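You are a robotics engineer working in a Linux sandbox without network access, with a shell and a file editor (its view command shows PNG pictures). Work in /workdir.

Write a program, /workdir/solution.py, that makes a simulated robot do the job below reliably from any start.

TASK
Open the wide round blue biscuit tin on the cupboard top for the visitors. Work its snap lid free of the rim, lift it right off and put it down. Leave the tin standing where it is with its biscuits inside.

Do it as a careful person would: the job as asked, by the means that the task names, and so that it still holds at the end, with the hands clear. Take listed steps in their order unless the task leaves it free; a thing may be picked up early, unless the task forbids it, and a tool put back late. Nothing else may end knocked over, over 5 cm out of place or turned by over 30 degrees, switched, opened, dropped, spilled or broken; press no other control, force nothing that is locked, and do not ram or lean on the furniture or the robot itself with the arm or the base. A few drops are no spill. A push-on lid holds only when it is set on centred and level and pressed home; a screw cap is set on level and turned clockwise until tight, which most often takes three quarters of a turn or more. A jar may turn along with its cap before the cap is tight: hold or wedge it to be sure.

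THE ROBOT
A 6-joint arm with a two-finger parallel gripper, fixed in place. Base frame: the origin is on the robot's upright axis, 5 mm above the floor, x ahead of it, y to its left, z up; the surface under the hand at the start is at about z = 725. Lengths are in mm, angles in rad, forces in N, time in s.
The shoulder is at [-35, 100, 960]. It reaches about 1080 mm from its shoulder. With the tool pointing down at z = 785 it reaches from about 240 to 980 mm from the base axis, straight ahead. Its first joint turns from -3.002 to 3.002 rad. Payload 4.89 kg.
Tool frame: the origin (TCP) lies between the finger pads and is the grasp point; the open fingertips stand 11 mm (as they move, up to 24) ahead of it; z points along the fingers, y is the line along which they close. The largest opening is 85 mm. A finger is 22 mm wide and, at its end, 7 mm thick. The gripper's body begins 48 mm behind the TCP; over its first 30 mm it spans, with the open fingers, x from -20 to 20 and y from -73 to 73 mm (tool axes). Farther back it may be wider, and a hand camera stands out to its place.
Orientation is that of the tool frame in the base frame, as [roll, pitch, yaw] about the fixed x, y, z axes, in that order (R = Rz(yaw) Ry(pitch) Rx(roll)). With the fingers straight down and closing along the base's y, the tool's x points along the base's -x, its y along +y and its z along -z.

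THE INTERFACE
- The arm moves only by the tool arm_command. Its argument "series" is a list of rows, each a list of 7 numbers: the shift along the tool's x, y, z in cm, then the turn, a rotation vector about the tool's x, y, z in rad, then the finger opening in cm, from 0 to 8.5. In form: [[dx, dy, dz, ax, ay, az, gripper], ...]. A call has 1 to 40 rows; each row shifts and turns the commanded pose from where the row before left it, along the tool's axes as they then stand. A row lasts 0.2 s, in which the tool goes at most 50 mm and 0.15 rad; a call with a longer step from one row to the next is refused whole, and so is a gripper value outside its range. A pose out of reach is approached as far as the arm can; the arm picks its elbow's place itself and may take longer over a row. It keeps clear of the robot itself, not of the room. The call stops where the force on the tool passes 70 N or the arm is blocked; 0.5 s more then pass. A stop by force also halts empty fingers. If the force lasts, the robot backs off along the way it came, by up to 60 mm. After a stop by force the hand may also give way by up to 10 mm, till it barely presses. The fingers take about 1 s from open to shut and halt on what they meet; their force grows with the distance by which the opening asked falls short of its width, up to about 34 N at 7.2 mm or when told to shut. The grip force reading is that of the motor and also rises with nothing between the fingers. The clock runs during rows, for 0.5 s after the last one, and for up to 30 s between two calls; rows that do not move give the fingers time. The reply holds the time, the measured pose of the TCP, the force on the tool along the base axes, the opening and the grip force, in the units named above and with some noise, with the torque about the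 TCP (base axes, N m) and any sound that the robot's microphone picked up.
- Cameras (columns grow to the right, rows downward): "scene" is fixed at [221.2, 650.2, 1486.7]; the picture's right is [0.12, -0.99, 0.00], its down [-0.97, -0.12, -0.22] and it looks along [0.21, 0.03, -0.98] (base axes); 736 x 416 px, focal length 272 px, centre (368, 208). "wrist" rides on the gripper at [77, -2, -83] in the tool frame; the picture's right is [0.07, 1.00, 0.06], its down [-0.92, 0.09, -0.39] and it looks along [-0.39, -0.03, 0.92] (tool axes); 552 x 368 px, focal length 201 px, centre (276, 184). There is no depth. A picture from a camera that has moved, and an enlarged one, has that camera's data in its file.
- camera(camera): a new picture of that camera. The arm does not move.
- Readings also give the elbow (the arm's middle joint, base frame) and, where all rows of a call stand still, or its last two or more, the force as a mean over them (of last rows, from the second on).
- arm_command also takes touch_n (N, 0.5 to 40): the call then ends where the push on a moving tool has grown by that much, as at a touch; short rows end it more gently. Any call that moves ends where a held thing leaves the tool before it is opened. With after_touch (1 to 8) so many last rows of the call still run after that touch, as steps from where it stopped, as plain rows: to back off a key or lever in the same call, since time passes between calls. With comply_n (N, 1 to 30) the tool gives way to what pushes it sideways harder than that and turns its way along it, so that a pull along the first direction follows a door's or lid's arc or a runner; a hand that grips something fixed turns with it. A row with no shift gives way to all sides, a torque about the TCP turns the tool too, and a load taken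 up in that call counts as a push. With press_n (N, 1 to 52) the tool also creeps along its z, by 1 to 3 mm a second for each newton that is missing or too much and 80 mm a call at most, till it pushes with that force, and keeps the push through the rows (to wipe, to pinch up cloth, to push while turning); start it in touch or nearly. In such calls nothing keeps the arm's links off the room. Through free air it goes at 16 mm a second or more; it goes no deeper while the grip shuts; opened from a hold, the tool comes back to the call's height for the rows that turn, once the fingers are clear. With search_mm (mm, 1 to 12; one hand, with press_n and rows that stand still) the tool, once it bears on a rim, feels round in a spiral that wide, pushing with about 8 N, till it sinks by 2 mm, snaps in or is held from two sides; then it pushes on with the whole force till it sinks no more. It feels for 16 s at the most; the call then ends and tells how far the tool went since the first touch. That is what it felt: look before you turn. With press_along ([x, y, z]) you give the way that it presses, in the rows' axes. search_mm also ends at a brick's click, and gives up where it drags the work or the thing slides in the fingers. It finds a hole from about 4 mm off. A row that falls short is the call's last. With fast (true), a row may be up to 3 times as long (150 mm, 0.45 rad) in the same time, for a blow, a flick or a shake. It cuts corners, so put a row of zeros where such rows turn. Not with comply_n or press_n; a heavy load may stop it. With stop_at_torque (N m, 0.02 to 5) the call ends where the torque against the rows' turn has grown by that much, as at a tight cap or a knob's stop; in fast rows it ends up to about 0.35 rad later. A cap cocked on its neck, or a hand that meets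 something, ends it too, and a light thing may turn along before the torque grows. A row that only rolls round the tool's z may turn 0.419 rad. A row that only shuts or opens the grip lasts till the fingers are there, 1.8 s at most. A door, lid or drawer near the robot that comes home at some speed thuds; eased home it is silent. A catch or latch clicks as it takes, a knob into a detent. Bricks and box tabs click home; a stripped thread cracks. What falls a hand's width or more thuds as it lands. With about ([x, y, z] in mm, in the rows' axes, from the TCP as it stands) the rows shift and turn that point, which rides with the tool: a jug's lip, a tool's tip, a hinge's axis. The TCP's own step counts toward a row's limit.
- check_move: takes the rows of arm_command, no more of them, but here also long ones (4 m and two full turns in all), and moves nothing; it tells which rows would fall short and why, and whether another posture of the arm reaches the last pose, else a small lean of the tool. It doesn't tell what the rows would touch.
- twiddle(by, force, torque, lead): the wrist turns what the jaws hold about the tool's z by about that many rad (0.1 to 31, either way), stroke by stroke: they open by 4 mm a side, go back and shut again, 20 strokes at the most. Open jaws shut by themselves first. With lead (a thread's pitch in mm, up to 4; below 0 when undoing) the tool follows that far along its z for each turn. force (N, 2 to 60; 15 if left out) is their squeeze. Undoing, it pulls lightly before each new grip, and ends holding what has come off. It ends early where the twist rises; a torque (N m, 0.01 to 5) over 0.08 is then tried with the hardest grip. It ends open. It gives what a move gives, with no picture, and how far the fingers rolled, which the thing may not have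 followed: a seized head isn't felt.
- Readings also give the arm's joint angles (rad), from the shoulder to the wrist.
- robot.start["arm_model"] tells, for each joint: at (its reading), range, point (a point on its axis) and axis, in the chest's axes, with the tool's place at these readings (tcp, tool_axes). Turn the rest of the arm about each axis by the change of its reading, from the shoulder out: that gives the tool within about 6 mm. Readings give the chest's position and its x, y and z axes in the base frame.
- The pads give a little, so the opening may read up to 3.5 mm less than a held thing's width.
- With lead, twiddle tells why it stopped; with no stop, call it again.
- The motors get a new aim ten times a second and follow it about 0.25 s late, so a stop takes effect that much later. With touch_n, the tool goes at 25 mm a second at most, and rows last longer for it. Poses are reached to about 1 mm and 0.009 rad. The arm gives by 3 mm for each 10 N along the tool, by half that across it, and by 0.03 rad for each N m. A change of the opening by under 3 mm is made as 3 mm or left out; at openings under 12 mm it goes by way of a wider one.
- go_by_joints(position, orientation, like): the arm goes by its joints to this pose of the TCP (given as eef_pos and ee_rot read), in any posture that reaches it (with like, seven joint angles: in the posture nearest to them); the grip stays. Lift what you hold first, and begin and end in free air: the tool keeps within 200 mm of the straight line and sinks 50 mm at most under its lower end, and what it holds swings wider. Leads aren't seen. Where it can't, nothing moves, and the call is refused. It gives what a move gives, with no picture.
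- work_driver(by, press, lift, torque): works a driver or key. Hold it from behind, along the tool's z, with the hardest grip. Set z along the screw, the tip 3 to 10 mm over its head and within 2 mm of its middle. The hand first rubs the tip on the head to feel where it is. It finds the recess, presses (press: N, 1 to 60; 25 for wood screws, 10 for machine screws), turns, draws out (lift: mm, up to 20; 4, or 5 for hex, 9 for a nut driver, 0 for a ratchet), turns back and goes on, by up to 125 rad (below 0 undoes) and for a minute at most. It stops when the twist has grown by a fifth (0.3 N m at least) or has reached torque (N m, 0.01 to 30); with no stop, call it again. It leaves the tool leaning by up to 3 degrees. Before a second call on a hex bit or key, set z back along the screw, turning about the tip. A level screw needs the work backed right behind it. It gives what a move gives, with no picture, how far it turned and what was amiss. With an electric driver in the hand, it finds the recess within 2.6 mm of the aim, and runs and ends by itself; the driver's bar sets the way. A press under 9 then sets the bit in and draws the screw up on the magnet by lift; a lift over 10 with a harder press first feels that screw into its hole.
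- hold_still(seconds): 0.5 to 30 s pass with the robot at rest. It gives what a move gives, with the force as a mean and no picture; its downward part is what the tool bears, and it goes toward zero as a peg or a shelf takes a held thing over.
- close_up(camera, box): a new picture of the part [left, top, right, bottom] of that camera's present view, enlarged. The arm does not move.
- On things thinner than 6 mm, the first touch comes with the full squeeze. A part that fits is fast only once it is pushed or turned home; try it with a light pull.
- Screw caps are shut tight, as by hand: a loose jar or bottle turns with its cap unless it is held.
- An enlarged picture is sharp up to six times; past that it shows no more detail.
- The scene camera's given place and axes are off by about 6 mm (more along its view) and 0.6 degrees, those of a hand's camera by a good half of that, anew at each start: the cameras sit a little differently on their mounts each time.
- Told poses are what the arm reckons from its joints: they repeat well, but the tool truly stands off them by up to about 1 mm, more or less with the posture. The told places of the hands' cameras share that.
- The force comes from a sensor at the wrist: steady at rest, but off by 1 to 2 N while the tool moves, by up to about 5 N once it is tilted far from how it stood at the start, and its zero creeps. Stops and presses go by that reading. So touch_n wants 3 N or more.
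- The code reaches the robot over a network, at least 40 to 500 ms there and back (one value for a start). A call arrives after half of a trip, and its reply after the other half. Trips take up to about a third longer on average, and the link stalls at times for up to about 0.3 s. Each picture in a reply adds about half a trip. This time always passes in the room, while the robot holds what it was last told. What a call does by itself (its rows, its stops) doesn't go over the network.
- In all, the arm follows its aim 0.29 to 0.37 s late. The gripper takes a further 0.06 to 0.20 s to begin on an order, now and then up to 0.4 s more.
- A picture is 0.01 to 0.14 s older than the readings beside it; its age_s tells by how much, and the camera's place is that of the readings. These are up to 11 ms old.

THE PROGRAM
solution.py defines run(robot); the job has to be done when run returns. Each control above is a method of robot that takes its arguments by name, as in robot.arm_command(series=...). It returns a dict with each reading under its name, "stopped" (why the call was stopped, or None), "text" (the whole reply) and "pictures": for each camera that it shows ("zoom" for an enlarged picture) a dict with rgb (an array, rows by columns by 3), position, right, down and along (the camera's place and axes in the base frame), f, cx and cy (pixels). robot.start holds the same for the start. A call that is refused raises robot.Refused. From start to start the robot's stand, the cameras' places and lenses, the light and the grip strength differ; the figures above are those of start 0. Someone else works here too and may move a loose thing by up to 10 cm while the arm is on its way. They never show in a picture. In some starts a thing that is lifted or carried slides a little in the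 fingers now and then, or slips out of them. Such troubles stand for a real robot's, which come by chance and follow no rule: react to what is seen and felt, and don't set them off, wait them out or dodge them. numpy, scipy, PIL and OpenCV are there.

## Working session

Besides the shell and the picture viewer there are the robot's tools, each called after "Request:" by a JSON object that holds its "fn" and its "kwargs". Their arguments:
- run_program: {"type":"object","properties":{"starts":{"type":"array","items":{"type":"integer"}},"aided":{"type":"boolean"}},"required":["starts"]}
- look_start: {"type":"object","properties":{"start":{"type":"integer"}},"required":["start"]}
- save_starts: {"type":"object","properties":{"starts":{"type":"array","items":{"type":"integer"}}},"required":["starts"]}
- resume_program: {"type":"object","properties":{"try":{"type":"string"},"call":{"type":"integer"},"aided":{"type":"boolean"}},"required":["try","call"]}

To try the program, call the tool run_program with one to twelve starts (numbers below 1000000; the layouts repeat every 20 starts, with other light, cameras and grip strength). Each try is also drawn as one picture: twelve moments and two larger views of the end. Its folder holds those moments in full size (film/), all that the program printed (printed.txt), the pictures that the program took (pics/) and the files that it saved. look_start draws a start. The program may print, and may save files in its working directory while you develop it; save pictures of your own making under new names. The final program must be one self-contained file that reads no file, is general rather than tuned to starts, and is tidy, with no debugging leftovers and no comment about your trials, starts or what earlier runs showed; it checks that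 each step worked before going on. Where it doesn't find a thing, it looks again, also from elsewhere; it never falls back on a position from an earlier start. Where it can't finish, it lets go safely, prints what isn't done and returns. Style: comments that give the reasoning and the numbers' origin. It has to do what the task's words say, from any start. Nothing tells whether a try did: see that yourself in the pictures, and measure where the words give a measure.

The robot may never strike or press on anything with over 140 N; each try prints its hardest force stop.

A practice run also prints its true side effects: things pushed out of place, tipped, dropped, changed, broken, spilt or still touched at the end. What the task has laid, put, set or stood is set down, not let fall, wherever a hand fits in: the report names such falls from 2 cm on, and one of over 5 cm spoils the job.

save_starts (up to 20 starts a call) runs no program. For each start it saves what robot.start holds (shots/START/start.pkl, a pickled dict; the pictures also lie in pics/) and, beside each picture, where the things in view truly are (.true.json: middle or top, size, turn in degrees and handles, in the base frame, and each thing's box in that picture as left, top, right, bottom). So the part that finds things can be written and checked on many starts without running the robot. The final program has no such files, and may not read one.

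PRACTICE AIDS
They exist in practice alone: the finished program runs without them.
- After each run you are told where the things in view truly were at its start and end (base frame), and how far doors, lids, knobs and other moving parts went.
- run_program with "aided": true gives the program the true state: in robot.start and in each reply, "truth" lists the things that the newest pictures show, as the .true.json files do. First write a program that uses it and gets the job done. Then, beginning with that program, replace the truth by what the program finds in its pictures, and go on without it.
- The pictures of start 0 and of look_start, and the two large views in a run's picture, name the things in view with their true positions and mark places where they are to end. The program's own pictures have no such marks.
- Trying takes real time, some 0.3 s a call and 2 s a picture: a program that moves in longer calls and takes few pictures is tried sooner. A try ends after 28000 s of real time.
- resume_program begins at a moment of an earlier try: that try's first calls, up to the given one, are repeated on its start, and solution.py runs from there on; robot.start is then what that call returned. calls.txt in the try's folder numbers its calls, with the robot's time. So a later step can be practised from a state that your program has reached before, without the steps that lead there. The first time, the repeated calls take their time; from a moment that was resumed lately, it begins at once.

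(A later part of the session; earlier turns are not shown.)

Request:
{"fn": "run_program", "kwargs": {"starts": [52015,52016,52017,52018,52019,52020,52021,52022,371243,618427,804511,990065]}}

```text
start 52015: the program ran to its end; ended at 135 s after 67 calls; force stops 0; side effects: none; picture: runs/022_start52015/film.png
truly, at the start (base frame, mm): biscuit tin middle [586.0, 640.0, 776.0], turned -90.0 degrees; lid middle [600.0, 365.0, 944.0], turned -130.0 degrees; water bottle middle [600.0, 365.0, 840.0], turned -130.0 degrees; lid middle [673.0, 445.0, 944.0], turned -61.0 degrees; tea towel middle [425.0, 262.0, 736.0], its own corners [[259.0, 377.0, 731.0], [260.0, 373.0, 734.0], [267.0, 374.0, 738.0], [272.0, 374.0, 740.0]], 27% lying open; water bottle middle [673.0, 445.0, 840.0], turned -61.0 degrees; paper cup middle [435.0, 456.0, 790.0], turned 39.0 degrees
truly, at the end (base frame, mm): biscuit tin middle [586.0, 640.0, 776.0], turned -90.0 degrees; lid middle [600.0, 365.0, 944.0], turned -130.0 degrees; lid middle [673.0, 445.0, 944.0], turned -61.0 degrees; water bottle middle [600.0, 365.0, 840.0], turned -130.0 degrees; lid middle [602.0, 206.0, 754.0], turned -90.0 degrees; water bottle middle [673.0, 445.0, 840.0], turned -61.0 degrees; tea towel middle [425.0, 263.0, 736.0], its own corners [[258.0, 377.0, 733.0], [260.0, 373.0, 735.0], [267.0, 374.0, 738.0], [271.0, 374.0, 740.0]], 26% lying open; paper cup middle [435.0, 456.0, 790.0], turned 39.0 degrees
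The tin stands open in its place, and its lid lies on the cupboard top.

start 52016: the program ran to its end; ended at 136 s after 68 calls; force stops 0; side effects: none; picture: runs/022_start52016/film.png
truly, at the start (base frame, mm): biscuit tin middle [521.0, 657.0, 773.0], turned -86.0 degrees; lid middle [557.0, 384.0, 940.0], turned -126.0 degrees; water bottle middle [557.0, 384.0, 837.0], turned -126.0 degrees; lid middle [628.0, 454.0, 940.0], turned -101.0 degrees; water bottle middle [628.0, 454.0, 837.0], turned -101.0 degrees; tea towel middle [390.0, 268.0, 733.0], its own corners [[215.0, 369.0, 728.0], [217.0, 364.0, 730.0], [224.0, 366.0, 734.0], [229.0, 366.0, 736.0]], 27% lying open; paper cup middle [354.0, 472.0, 786.0], turned -18.0 degrees
truly, at the end (base frame, mm): biscuit tin middle [521.0, 656.0, 773.0], turned -86.0 degrees; lid middle [557.0, 384.0, 940.0], turned -126.0 degrees; lid middle [628.0, 454.0, 940.0], turned -101.0 degrees; water bottle middle [557.0, 384.0, 837.0], turned -126.0 degrees; lid middle [563.0, 224.0, 751.0], turned -86.0 degrees; water bottle middle [628.0, 454.0, 837.0], turned -101.0 degrees; tea towel middle [390.0, 270.0, 733.0], its own corners [[215.0, 369.0, 729.0], [216.0, 365.0, 731.0], [223.0, 367.0, 734.0], [227.0, 367.0, 736.0]], 26% lying open; paper cup middle [354.0, 472.0, 786.0], turned -18.0 degrees
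The tin stands open in its place, and its lid lies on the cupboard top.

start 52017: the program ran to its end; ended at 125 s after 69 calls; force stops 0; side effects: none; picture: runs/022_start52017/film.png
truly, at the start (base frame, mm): biscuit tin middle [548.0, 650.0, 777.0], turned -91.0 degrees; paper cup middle [321.0, 583.0, 791.0], turned -177.0 degrees; paper cup middle [443.0, 501.0, 791.0], turned -28.0 degrees; lid middle [552.0, 487.0, 945.0], turned -38.0 degrees; tea towel middle [384.0, 273.0, 737.0], its own corners [[219.0, 389.0, 732.0], [221.0, 384.0, 735.0], [227.0, 385.0, 739.0], [232.0, 385.0, 741.0]], 27% lying open; lid middle [560.0, 375.0, 945.0], turned -131.0 degrees
truly, at the end (base frame, mm): biscuit tin middle [548.0, 650.0, 777.0], turned -91.0 degrees; lid middle [560.0, 375.0, 945.0], turned -131.0 degrees; lid middle [552.0, 487.0, 945.0], turned -38.0 degrees; water bottle middle [560.0, 375.0, 841.0], turned -131.0 degrees; lid middle [557.0, 218.0, 755.0], turned -90.0 degrees; water bottle middle [552.0, 487.0, 841.0], turned -38.0 degrees; tea towel middle [384.0, 274.0, 737.0], its own corners [[218.0, 389.0, 734.0], [220.0, 385.0, 736.0], [227.0, 386.0, 739.0], [231.0, 386.0, 741.0]], 26% lying open; paper cup middle [443.0, 501.0, 791.0], turned -28.0 degrees
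The tin stands open in its place, and its lid lies on the cupboard top.

start 52018: the program ran to its end; ended at 134 s after 67 calls; force stops 0; side effects: none; picture: runs/022_start52018/film.png
truly, at the start (base frame, mm): biscuit tin middle [539.0, 693.0, 771.0], turned -89.0 degrees; lid middle [559.0, 418.0, 938.0], turned -129.0 degrees; lid middle [577.0, 530.0, 938.0], turned -51.0 degrees; paper cup middle [404.0, 503.0, 784.0], turned 69.0 degrees; paper cup middle [319.0, 636.0, 784.0], turned -145.0 degrees; water bottle middle [559.0, 418.0, 835.0], turned -129.0 degrees; water bottle middle [577.0, 530.0, 835.0], turned -51.0 degrees; lid middle [539.0, 693.0, 816.0], turned -89.0 degrees; paper cup middle [301.0, 767.0, 784.0], turned -23.0 degrees; tea towel middle [386.0, 311.0, 731.0], its own corners [[217.0, 422.0, 726.0], [219.0, 418.0, 728.0], [225.0, 419.0, 732.0], [230.0, 419.0, 734.0]], 27% lying open
truly, at the end (base frame, mm): biscuit tin middle [539.0, 693.0, 771.0], turned -89.0 degrees; lid middle [559.0, 418.0, 938.0], turned -129.0 degrees; lid middle [577.0, 530.0, 938.0], turned -51.0 degrees; water bottle middle [559.0, 418.0, 835.0], turned -129.0 degrees; lid middle [557.0, 257.0, 749.0], turned -88.0 degrees; water bottle middle [577.0, 530.0, 835.0], turned -51.0 degrees; tea towel middle [385.0, 313.0, 731.0], its own corners [[217.0, 422.0, 725.0], [219.0, 418.0, 727.0], [225.0, 419.0, 732.0], [230.0, 419.0, 734.0]], 26% lying open; paper cup middle [404.0, 503.0, 784.0], turned 69.0 degrees
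The tin stands open in its place, and its lid lies on the cupboard top.

start 52019: the program ran to its end; ended at 134 s after 68 calls; force stops 0; side effects: none; picture: runs/022_start52019/film.png
truly, at the start (base frame, mm): biscuit tin middle [551.0, 617.0, 763.0], turned -90.0 degrees; lid middle [565.0, 342.0, 931.0], turned -130.0 degrees; lid middle [640.0, 449.0, 931.0], turned -67.0 degrees; water bottle middle [565.0, 342.0, 827.0], turned -130.0 degrees; water bottle middle [640.0, 449.0, 827.0], turned -67.0 degrees; paper cup middle [358.0, 443.0, 777.0], turned 60.0 degrees; tea towel middle [390.0, 239.0, 724.0], its own corners [[224.0, 354.0, 718.0], [225.0, 349.0, 721.0], [232.0, 350.0, 725.0], [237.0, 350.0, 727.0]], 27% lying open; lid middle [551.0, 617.0, 809.0], turned -90.0 degrees; paper cup middle [386.0, 565.0, 777.0], turned -140.0 degrees
truly, at the end (base frame, mm): biscuit tin middle [551.0, 617.0, 763.0], turned -90.0 degrees; lid middle [565.0, 342.0, 931.0], turned -130.0 degrees; lid middle [640.0, 449.0, 931.0], turned -67.0 degrees; water bottle middle [565.0, 342.0, 827.0], turned -130.0 degrees; lid middle [559.0, 184.0, 742.0], turned -92.0 degrees; water bottle middle [640.0, 449.0, 827.0], turned -67.0 degrees; tea towel middle [390.0, 240.0, 724.0], its own corners [[223.0, 354.0, 720.0], [225.0, 349.0, 722.0], [231.0, 350.0, 725.0], [236.0, 350.0, 727.0]], 26% lying open; paper cup middle [358.0, 443.0, 777.0], turned 60.0 degrees
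The tin stands open in its place, and its lid lies on the cupboard top.

start 52020: the program ran to its end; ended at 130 s after 69 calls; force stops 0; side effects: none; picture: runs/022_start52020/film.png
truly, at the start (base frame, mm): biscuit tin middle [580.0, 634.0, 767.0], turned -92.0 degrees; lid middle [584.0, 358.0, 935.0], turned -132.0 degrees; paper cup middle [464.0, 438.0, 781.0], turned 13.0 degrees; lid middle [586.0, 476.0, 935.0], turned -60.0 degrees; tea towel middle [405.0, 262.0, 728.0], its own corners [[243.0, 383.0, 722.0], [245.0, 378.0, 725.0], [251.0, 379.0, 729.0], [256.0, 379.0, 731.0]], 27% lying open; paper cup middle [342.0, 570.0, 781.0], turned -165.0 degrees; water bottle middle [584.0, 358.0, 831.0], turned -132.0 degrees; water bottle middle [586.0, 476.0, 831.0], turned -60.0 degrees; paper cup middle [394.0, 702.0, 781.0], turned -16.0 degrees
truly, at the end (base frame, mm): biscuit tin middle [580.0, 634.0, 767.0], turned -92.0 degrees; lid middle [584.0, 358.0, 935.0], turned -132.0 degrees; lid middle [586.0, 476.0, 935.0], turned -60.0 degrees; water bottle middle [584.0, 358.0, 831.0], turned -132.0 degrees; lid middle [572.0, 200.0, 745.0], turned -92.0 degrees; water bottle middle [586.0, 476.0, 831.0], turned -60.0 degrees; tea towel middle [405.0, 263.0, 728.0], its own corners [[243.0, 383.0, 723.0], [244.0, 379.0, 726.0], [251.0, 379.0, 729.0], [256.0, 379.0, 731.0]], 26% lying open; paper cup middle [464.0, 438.0, 781.0], turned 13.0 degrees
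The tin stands open in its place, and its lid lies on the cupboard top.

start 52021: the program ran to its end; ended at 147 s after 67 calls; force stops 0; side effects: none; picture: runs/022_start52021/film.png
truly, at the start (base frame, mm): biscuit tin middle [517.0, 646.0, 765.0], turned -89.0 degrees; paper cup middle [287.0, 578.0, 779.0], turned -147.0 degrees; paper cup middle [365.0, 473.0, 779.0], turned 61.0 degrees; paper cup middle [315.0, 702.0, 779.0], turned -26.0 degrees; lid middle [537.0, 371.0, 933.0], turned -129.0 degrees; tea towel middle [364.0, 265.0, 725.0], its own corners [[195.0, 376.0, 720.0], [197.0, 372.0, 723.0], [203.0, 373.0, 727.0], [208.0, 373.0, 729.0]], 27% lying open; water bottle middle [537.0, 371.0, 829.0], turned -129.0 degrees
truly, at the end (base frame, mm): biscuit tin middle [517.0, 646.0, 765.0], turned -89.0 degrees; lid middle [537.0, 371.0, 933.0], turned -129.0 degrees; water bottle middle [537.0, 371.0, 829.0], turned -129.0 degrees; lid middle [616.0, 488.0, 933.0], turned -26.0 degrees; lid middle [533.0, 213.0, 743.0], turned -89.0 degrees; water bottle middle [616.0, 488.0, 829.0], turned -26.0 degrees; tea towel middle [363.0, 267.0, 725.0], its own corners [[195.0, 377.0, 722.0], [196.0, 372.0, 724.0], [203.0, 373.0, 727.0], [208.0, 373.0, 729.0]], 26% lying open; paper cup middle [365.0, 473.0, 779.0], turned 61.0 degrees
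The tin stands open in its place, and its lid lies on the cupboard top.

start 52022: the program ran to its end; ended at 133 s after 68 calls; force stops 0; side effects: none; picture: runs/022_start52022/film.png
truly, at the start (base frame, mm): biscuit tin middle [521.0, 636.0, 771.0], turned -88.0 degrees; lid middle [547.0, 362.0, 939.0], turned -128.0 degrees; water bottle middle [547.0, 362.0, 835.0], turned -128.0 degrees; lid middle [595.0, 495.0, 939.0], turned -70.0 degrees; tea towel middle [376.0, 252.0, 732.0], its own corners [[205.0, 360.0, 726.0], [207.0, 355.0, 729.0], [213.0, 356.0, 733.0], [218.0, 357.0, 735.0]], 27% lying open; water bottle middle [595.0, 495.0, 835.0], turned -70.0 degrees; paper cup middle [431.0, 484.0, 785.0], turned 28.0 degrees
truly, at the end (base frame, mm): biscuit tin middle [521.0, 636.0, 771.0], turned -88.0 degrees; lid middle [547.0, 362.0, 939.0], turned -128.0 degrees; water bottle middle [547.0, 362.0, 835.0], turned -128.0 degrees; lid middle [595.0, 495.0, 939.0], turned -70.0 degrees; lid middle [548.0, 204.0, 750.0], turned -88.0 degrees; tea towel middle [376.0, 253.0, 732.0], its own corners [[205.0, 360.0, 727.0], [207.0, 355.0, 730.0], [213.0, 356.0, 733.0], [218.0, 357.0, 735.0]], 26% lying open; water bottle middle [595.0, 495.0, 835.0], turned -70.0 degrees; paper cup middle [431.0, 484.0, 785.0], turned 28.0 degrees
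The tin stands open in its place, and its lid lies on the cupboard top.

start 371243: the program ran to its end; ended at 133 s after 72 calls; force stops 0; side effects: none; picture: runs/022_start371243/film.png
truly, at the start (base frame, mm): biscuit tin middle [603.0, 606.0, 781.0], turned -95.0 degrees; lid middle [594.0, 331.0, 948.0], turned -135.0 degrees; water bottle middle [594.0, 331.0, 845.0], turned -135.0 degrees; lid middle [673.0, 410.0, 948.0], turned -119.0 degrees; paper cup middle [494.0, 428.0, 795.0], turned 16.0 degrees; tea towel middle [411.0, 243.0, 741.0], its own corners [[255.0, 371.0, 736.0], [256.0, 366.0, 738.0], [262.0, 367.0, 743.0], [267.0, 367.0, 744.0]], 27% lying open; water bottle middle [673.0, 410.0, 845.0], turned -119.0 degrees; paper cup middle [429.0, 595.0, 795.0], turned -100.0 degrees; lid middle [603.0, 606.0, 826.0], turned -95.0 degrees
truly, at the end (base frame, mm): biscuit tin middle [603.0, 606.0, 781.0], turned -95.0 degrees; lid middle [594.0, 331.0, 948.0], turned -135.0 degrees; lid middle [673.0, 410.0, 948.0], turned -119.0 degrees; water bottle middle [594.0, 331.0, 845.0], turned -135.0 degrees; lid middle [583.0, 171.0, 759.0], turned -94.0 degrees; water bottle middle [673.0, 410.0, 845.0], turned -119.0 degrees; tea towel middle [410.0, 244.0, 741.0], its own corners [[254.0, 371.0, 737.0], [256.0, 367.0, 740.0], [262.0, 367.0, 742.0], [267.0, 367.0, 745.0]], 26% lying open; paper cup middle [494.0, 428.0, 795.0], turned 16.0 degrees
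The tin stands open in its place, and its lid lies on the cupboard top.

start 618427: the program ran to its end; ended at 128 s after 69 calls; force stops 0; side effects: none; picture: runs/022_start618427/film.png
truly, at the start (base frame, mm): biscuit tin middle [572.0, 724.0, 776.0], turned -89.0 degrees; lid middle [594.0, 449.0, 944.0], turned -128.0 degrees; tea towel middle [422.0, 342.0, 736.0], its own corners [[252.0, 451.0, 731.0], [254.0, 447.0, 734.0], [260.0, 448.0, 738.0], [265.0, 448.0, 740.0]], 27% lying open; water bottle middle [594.0, 449.0, 840.0], turned -128.0 degrees; paper cup middle [488.0, 544.0, 790.0], turned -35.0 degrees
truly, at the end (base frame, mm): biscuit tin middle [572.0, 724.0, 776.0], turned -89.0 degrees; lid middle [594.0, 449.0, 944.0], turned -128.0 degrees; water bottle middle [594.0, 449.0, 840.0], turned -128.0 degrees; lid middle [644.0, 575.0, 944.0], turned -79.0 degrees; lid middle [600.0, 288.0, 754.0], turned -88.0 degrees; water bottle middle [644.0, 575.0, 840.0], turned -79.0 degrees; tea towel middle [422.0, 342.0, 736.0], its own corners [[252.0, 451.0, 733.0], [254.0, 447.0, 735.0], [260.0, 448.0, 738.0], [265.0, 448.0, 740.0]], 26% lying open; paper cup middle [488.0, 544.0, 790.0], turned -35.0 degrees
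The tin stands open in its place, and its lid lies on the cupboard top.

start 804511: the program ran to its end; ended at 145 s after 68 calls; force stops 0; side effects: none; picture: runs/022_start804511/film.png
truly, at the start (base frame, mm): biscuit tin middle [504.0, 678.0, 767.0], turned -85.0 degrees; paper cup middle [284.0, 572.0, 781.0], turned -95.0 degrees; paper cup middle [323.0, 716.0, 781.0], turned -60.0 degrees; paper cup middle [446.0, 516.0, 781.0], turned 18.0 degrees; lid middle [504.0, 678.0, 813.0], turned -85.0 degrees; lid middle [596.0, 482.0, 935.0], turned -7.0 degrees; teaspoon middle [354.0, 848.0, 732.0], turned 53.0 degrees; water bottle middle [543.0, 406.0, 831.0], turned -125.0 degrees; water bottle middle [596.0, 482.0, 831.0], turned -7.0 degrees; tea towel middle [377.0, 288.0, 727.0], its own corners [[201.0, 387.0, 722.0], [203.0, 383.0, 725.0], [210.0, 385.0, 729.0], [215.0, 385.0, 731.0]], 27% lying open
truly, at the end (base frame, mm): biscuit tin middle [504.0, 678.0, 767.0], turned -85.0 degrees; lid middle [543.0, 406.0, 935.0], turned -125.0 degrees; lid middle [596.0, 482.0, 935.0], turned -7.0 degrees; water bottle middle [543.0, 406.0, 831.0], turned -125.0 degrees; lid middle [549.0, 247.0, 745.0], turned -85.0 degrees; water bottle middle [596.0, 482.0, 831.0], turned -7.0 degrees; tea towel middle [377.0, 289.0, 727.0], its own corners [[201.0, 387.0, 722.0], [203.0, 383.0, 725.0], [210.0, 385.0, 729.0], [215.0, 385.0, 731.0]], 26% lying open; paper cup middle [446.0, 516.0, 781.0], turned 18.0 degrees
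The tin stands open in its place, and its lid lies on the cupboard top.

start 990065: the program ran to its end; ended at 123 s after 68 calls; force stops 0; side effects: none; picture: runs/022_start990065/film.png
truly, at the start (base frame, mm): biscuit tin middle [506.0, 730.0, 780.0], turned -84.0 degrees; paper cup middle [314.0, 637.0, 793.0], turned -175.0 degrees; paper cup middle [257.0, 778.0, 793.0], turned -18.0 degrees; paper cup middle [419.0, 570.0, 793.0], turned 67.0 degrees; tea towel middle [388.0, 337.0, 740.0], its own corners [[210.0, 432.0, 735.0], [212.0, 428.0, 737.0], [218.0, 430.0, 741.0], [223.0, 430.0, 743.0]], 27% lying open
truly, at the end (base frame, mm): biscuit tin middle [506.0, 731.0, 780.0], turned -84.0 degrees; lid middle [551.0, 459.0, 947.0], turned -124.0 degrees; lid middle [561.0, 574.0, 947.0], turned -51.0 degrees; water bottle middle [551.0, 459.0, 844.0], turned -124.0 degrees; lid middle [562.0, 300.0, 758.0], turned -85.0 degrees; water bottle middle [561.0, 574.0, 844.0], turned -51.0 degrees; tea towel middle [388.0, 338.0, 740.0], its own corners [[210.0, 432.0, 734.0], [212.0, 428.0, 736.0], [218.0, 430.0, 742.0], [223.0, 430.0, 743.0]], 26% lying open; paper cup middle [419.0, 570.0, 793.0], turned 67.0 degrees
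The tin stands open in its place, and its lid lies on the cupboard top.
```

```bash
cd /workdir && python3 - <<'E'
import glob
from PIL import Image, ImageDraw
def sheet(pat,idx,name):
    ds=sorted(sum((glob.glob(p) for p in pat),[]))
    W,H=330,220
    im=Image.new('RGB',(W*6,H*((len(ds)+5)//6)))
    for i,d in enumerate(ds):
        p=sorted(glob.glob(d+'/pics/*_wrist.png'))[idx]
        t=Image.open(p).convert('RGB').resize((W,H),Image.LANCZOS)
        ImageDraw.Draw(t).text((4,H-14),d.split('start')[1],fill=(255,255,0))
        im.paste(t,(W*(i%6),H*(i//6)))
    im.save(name)
sheet(['runs/021_*','runs/022_*'],-2,'end_tin.png')
sheet(['runs/021_*','runs/022_*'],-1,'end_lid.png')
E
md5sum solution.py runs/022_start990065/solution.py
```

```text
99aecd19718bfddd7a49f5c0e2814d4b  solution.py
99aecd19718bfddd7a49f5c0e2814d4b  runs/022_start990065/solution.py
```

View /workdir/end_tin.png

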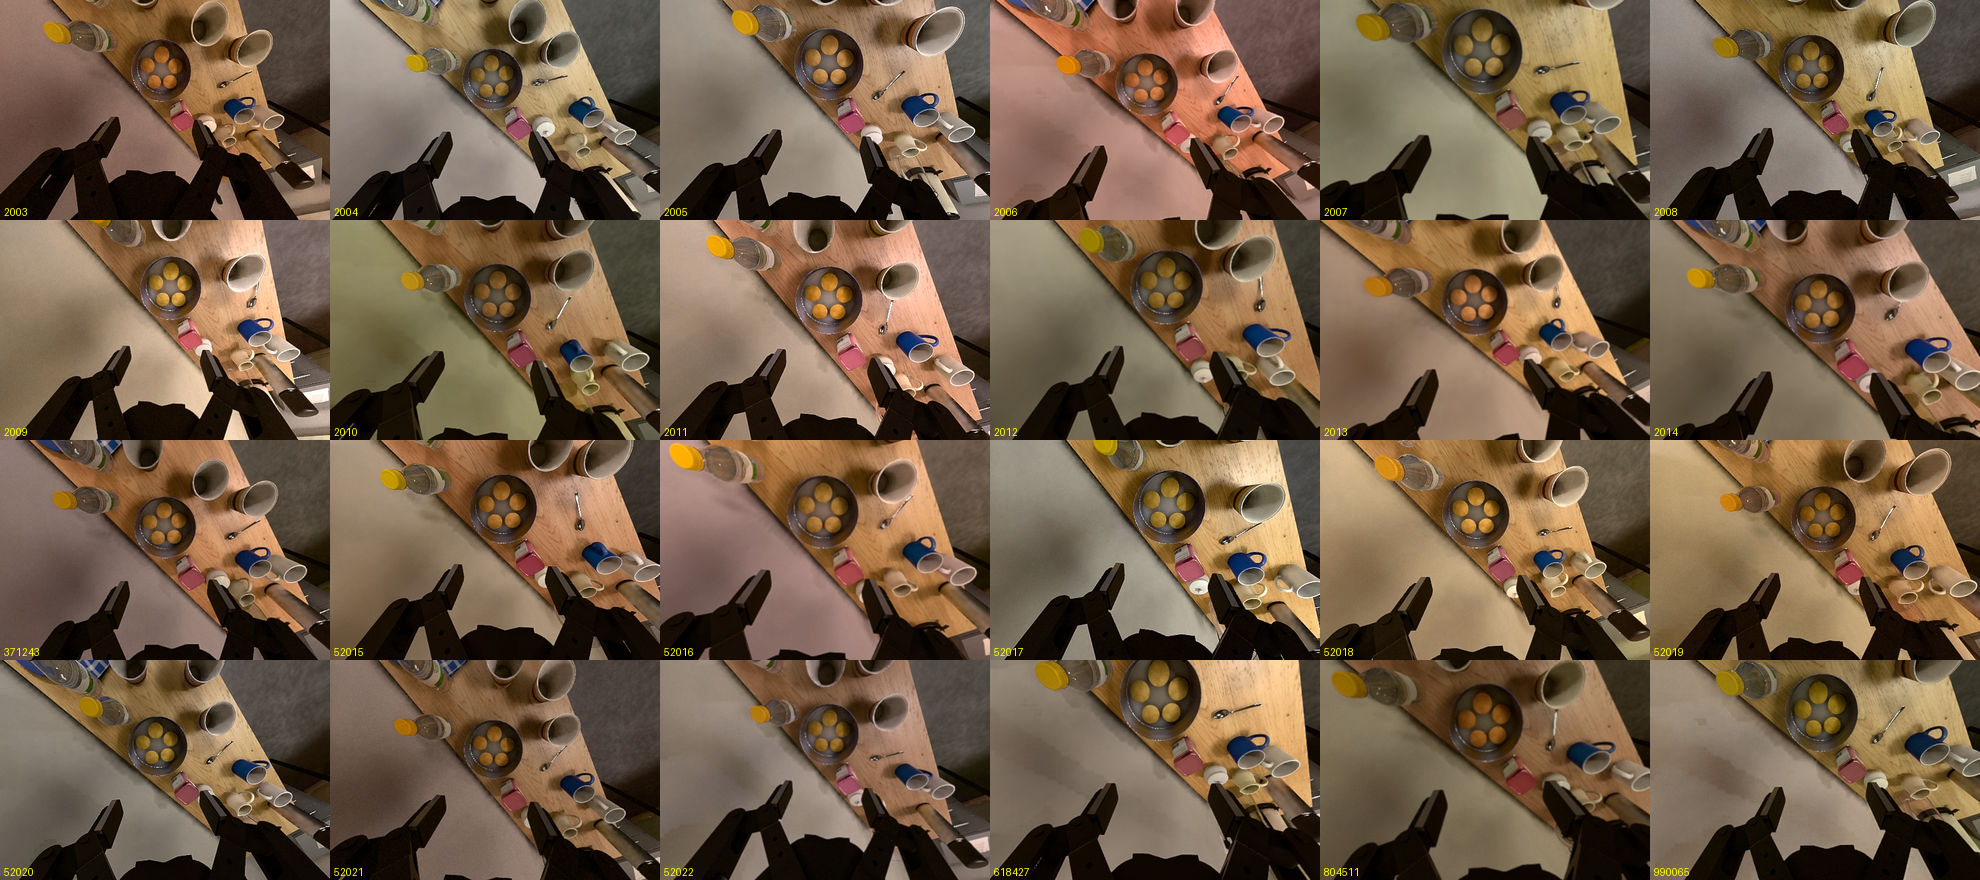

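View /workdir/end_lid.png

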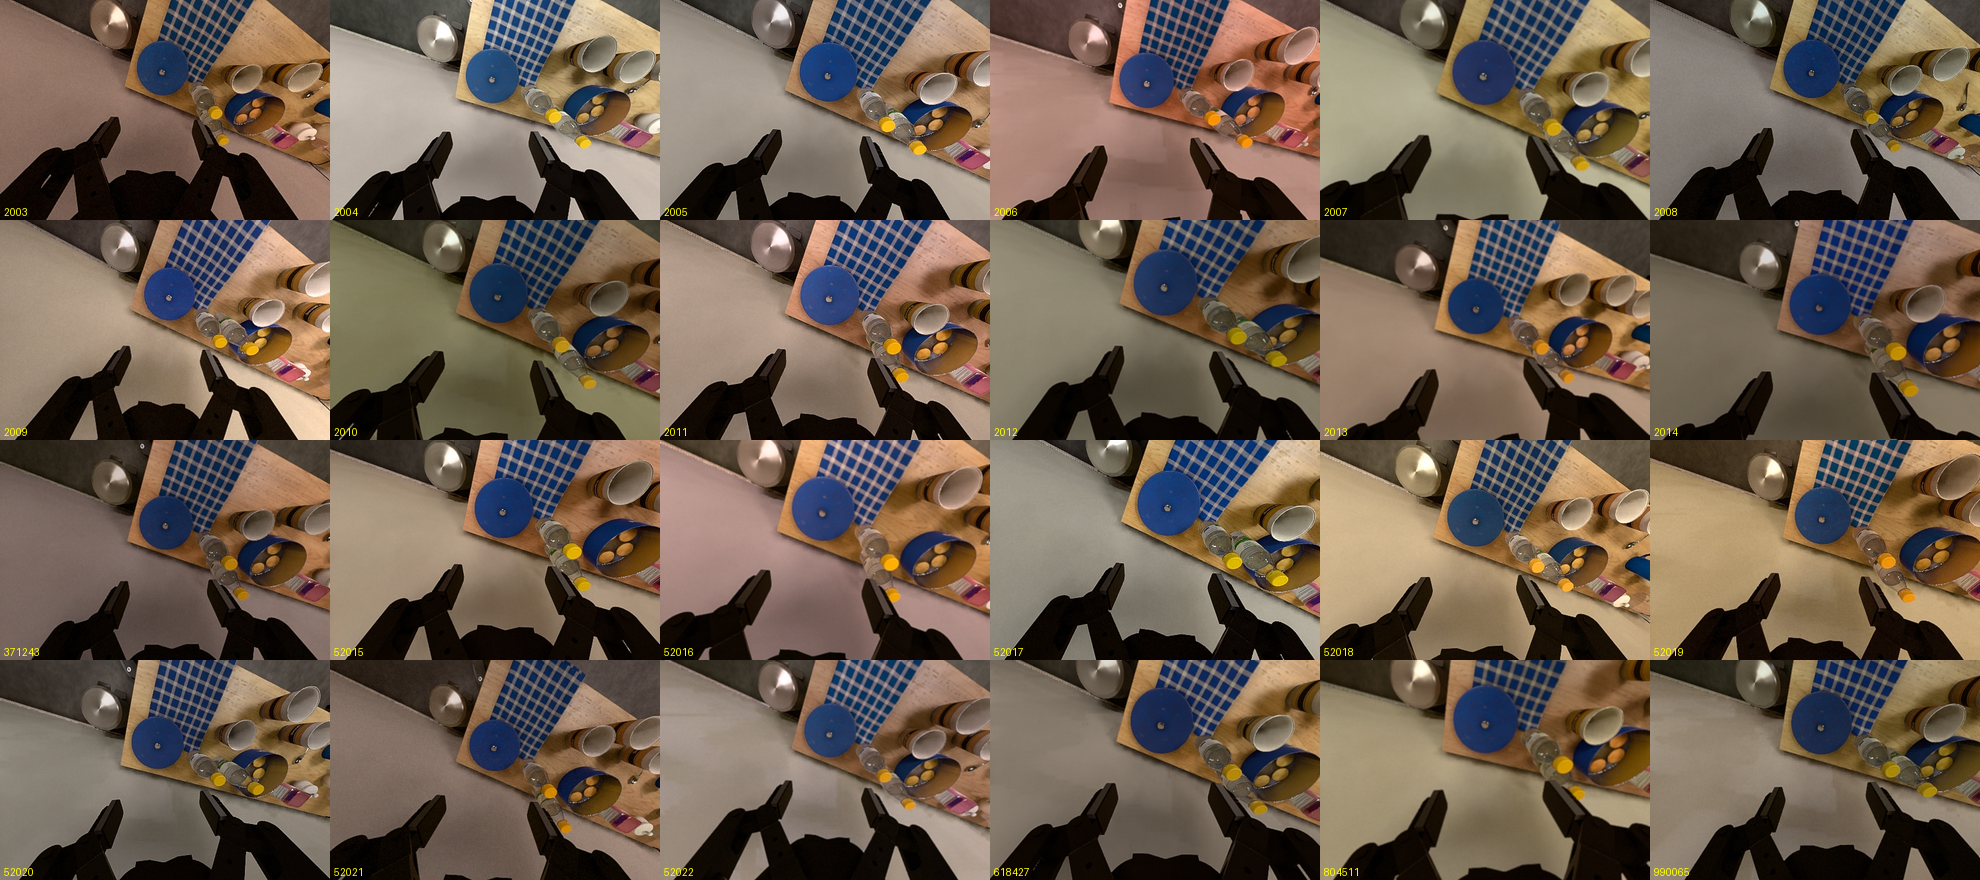

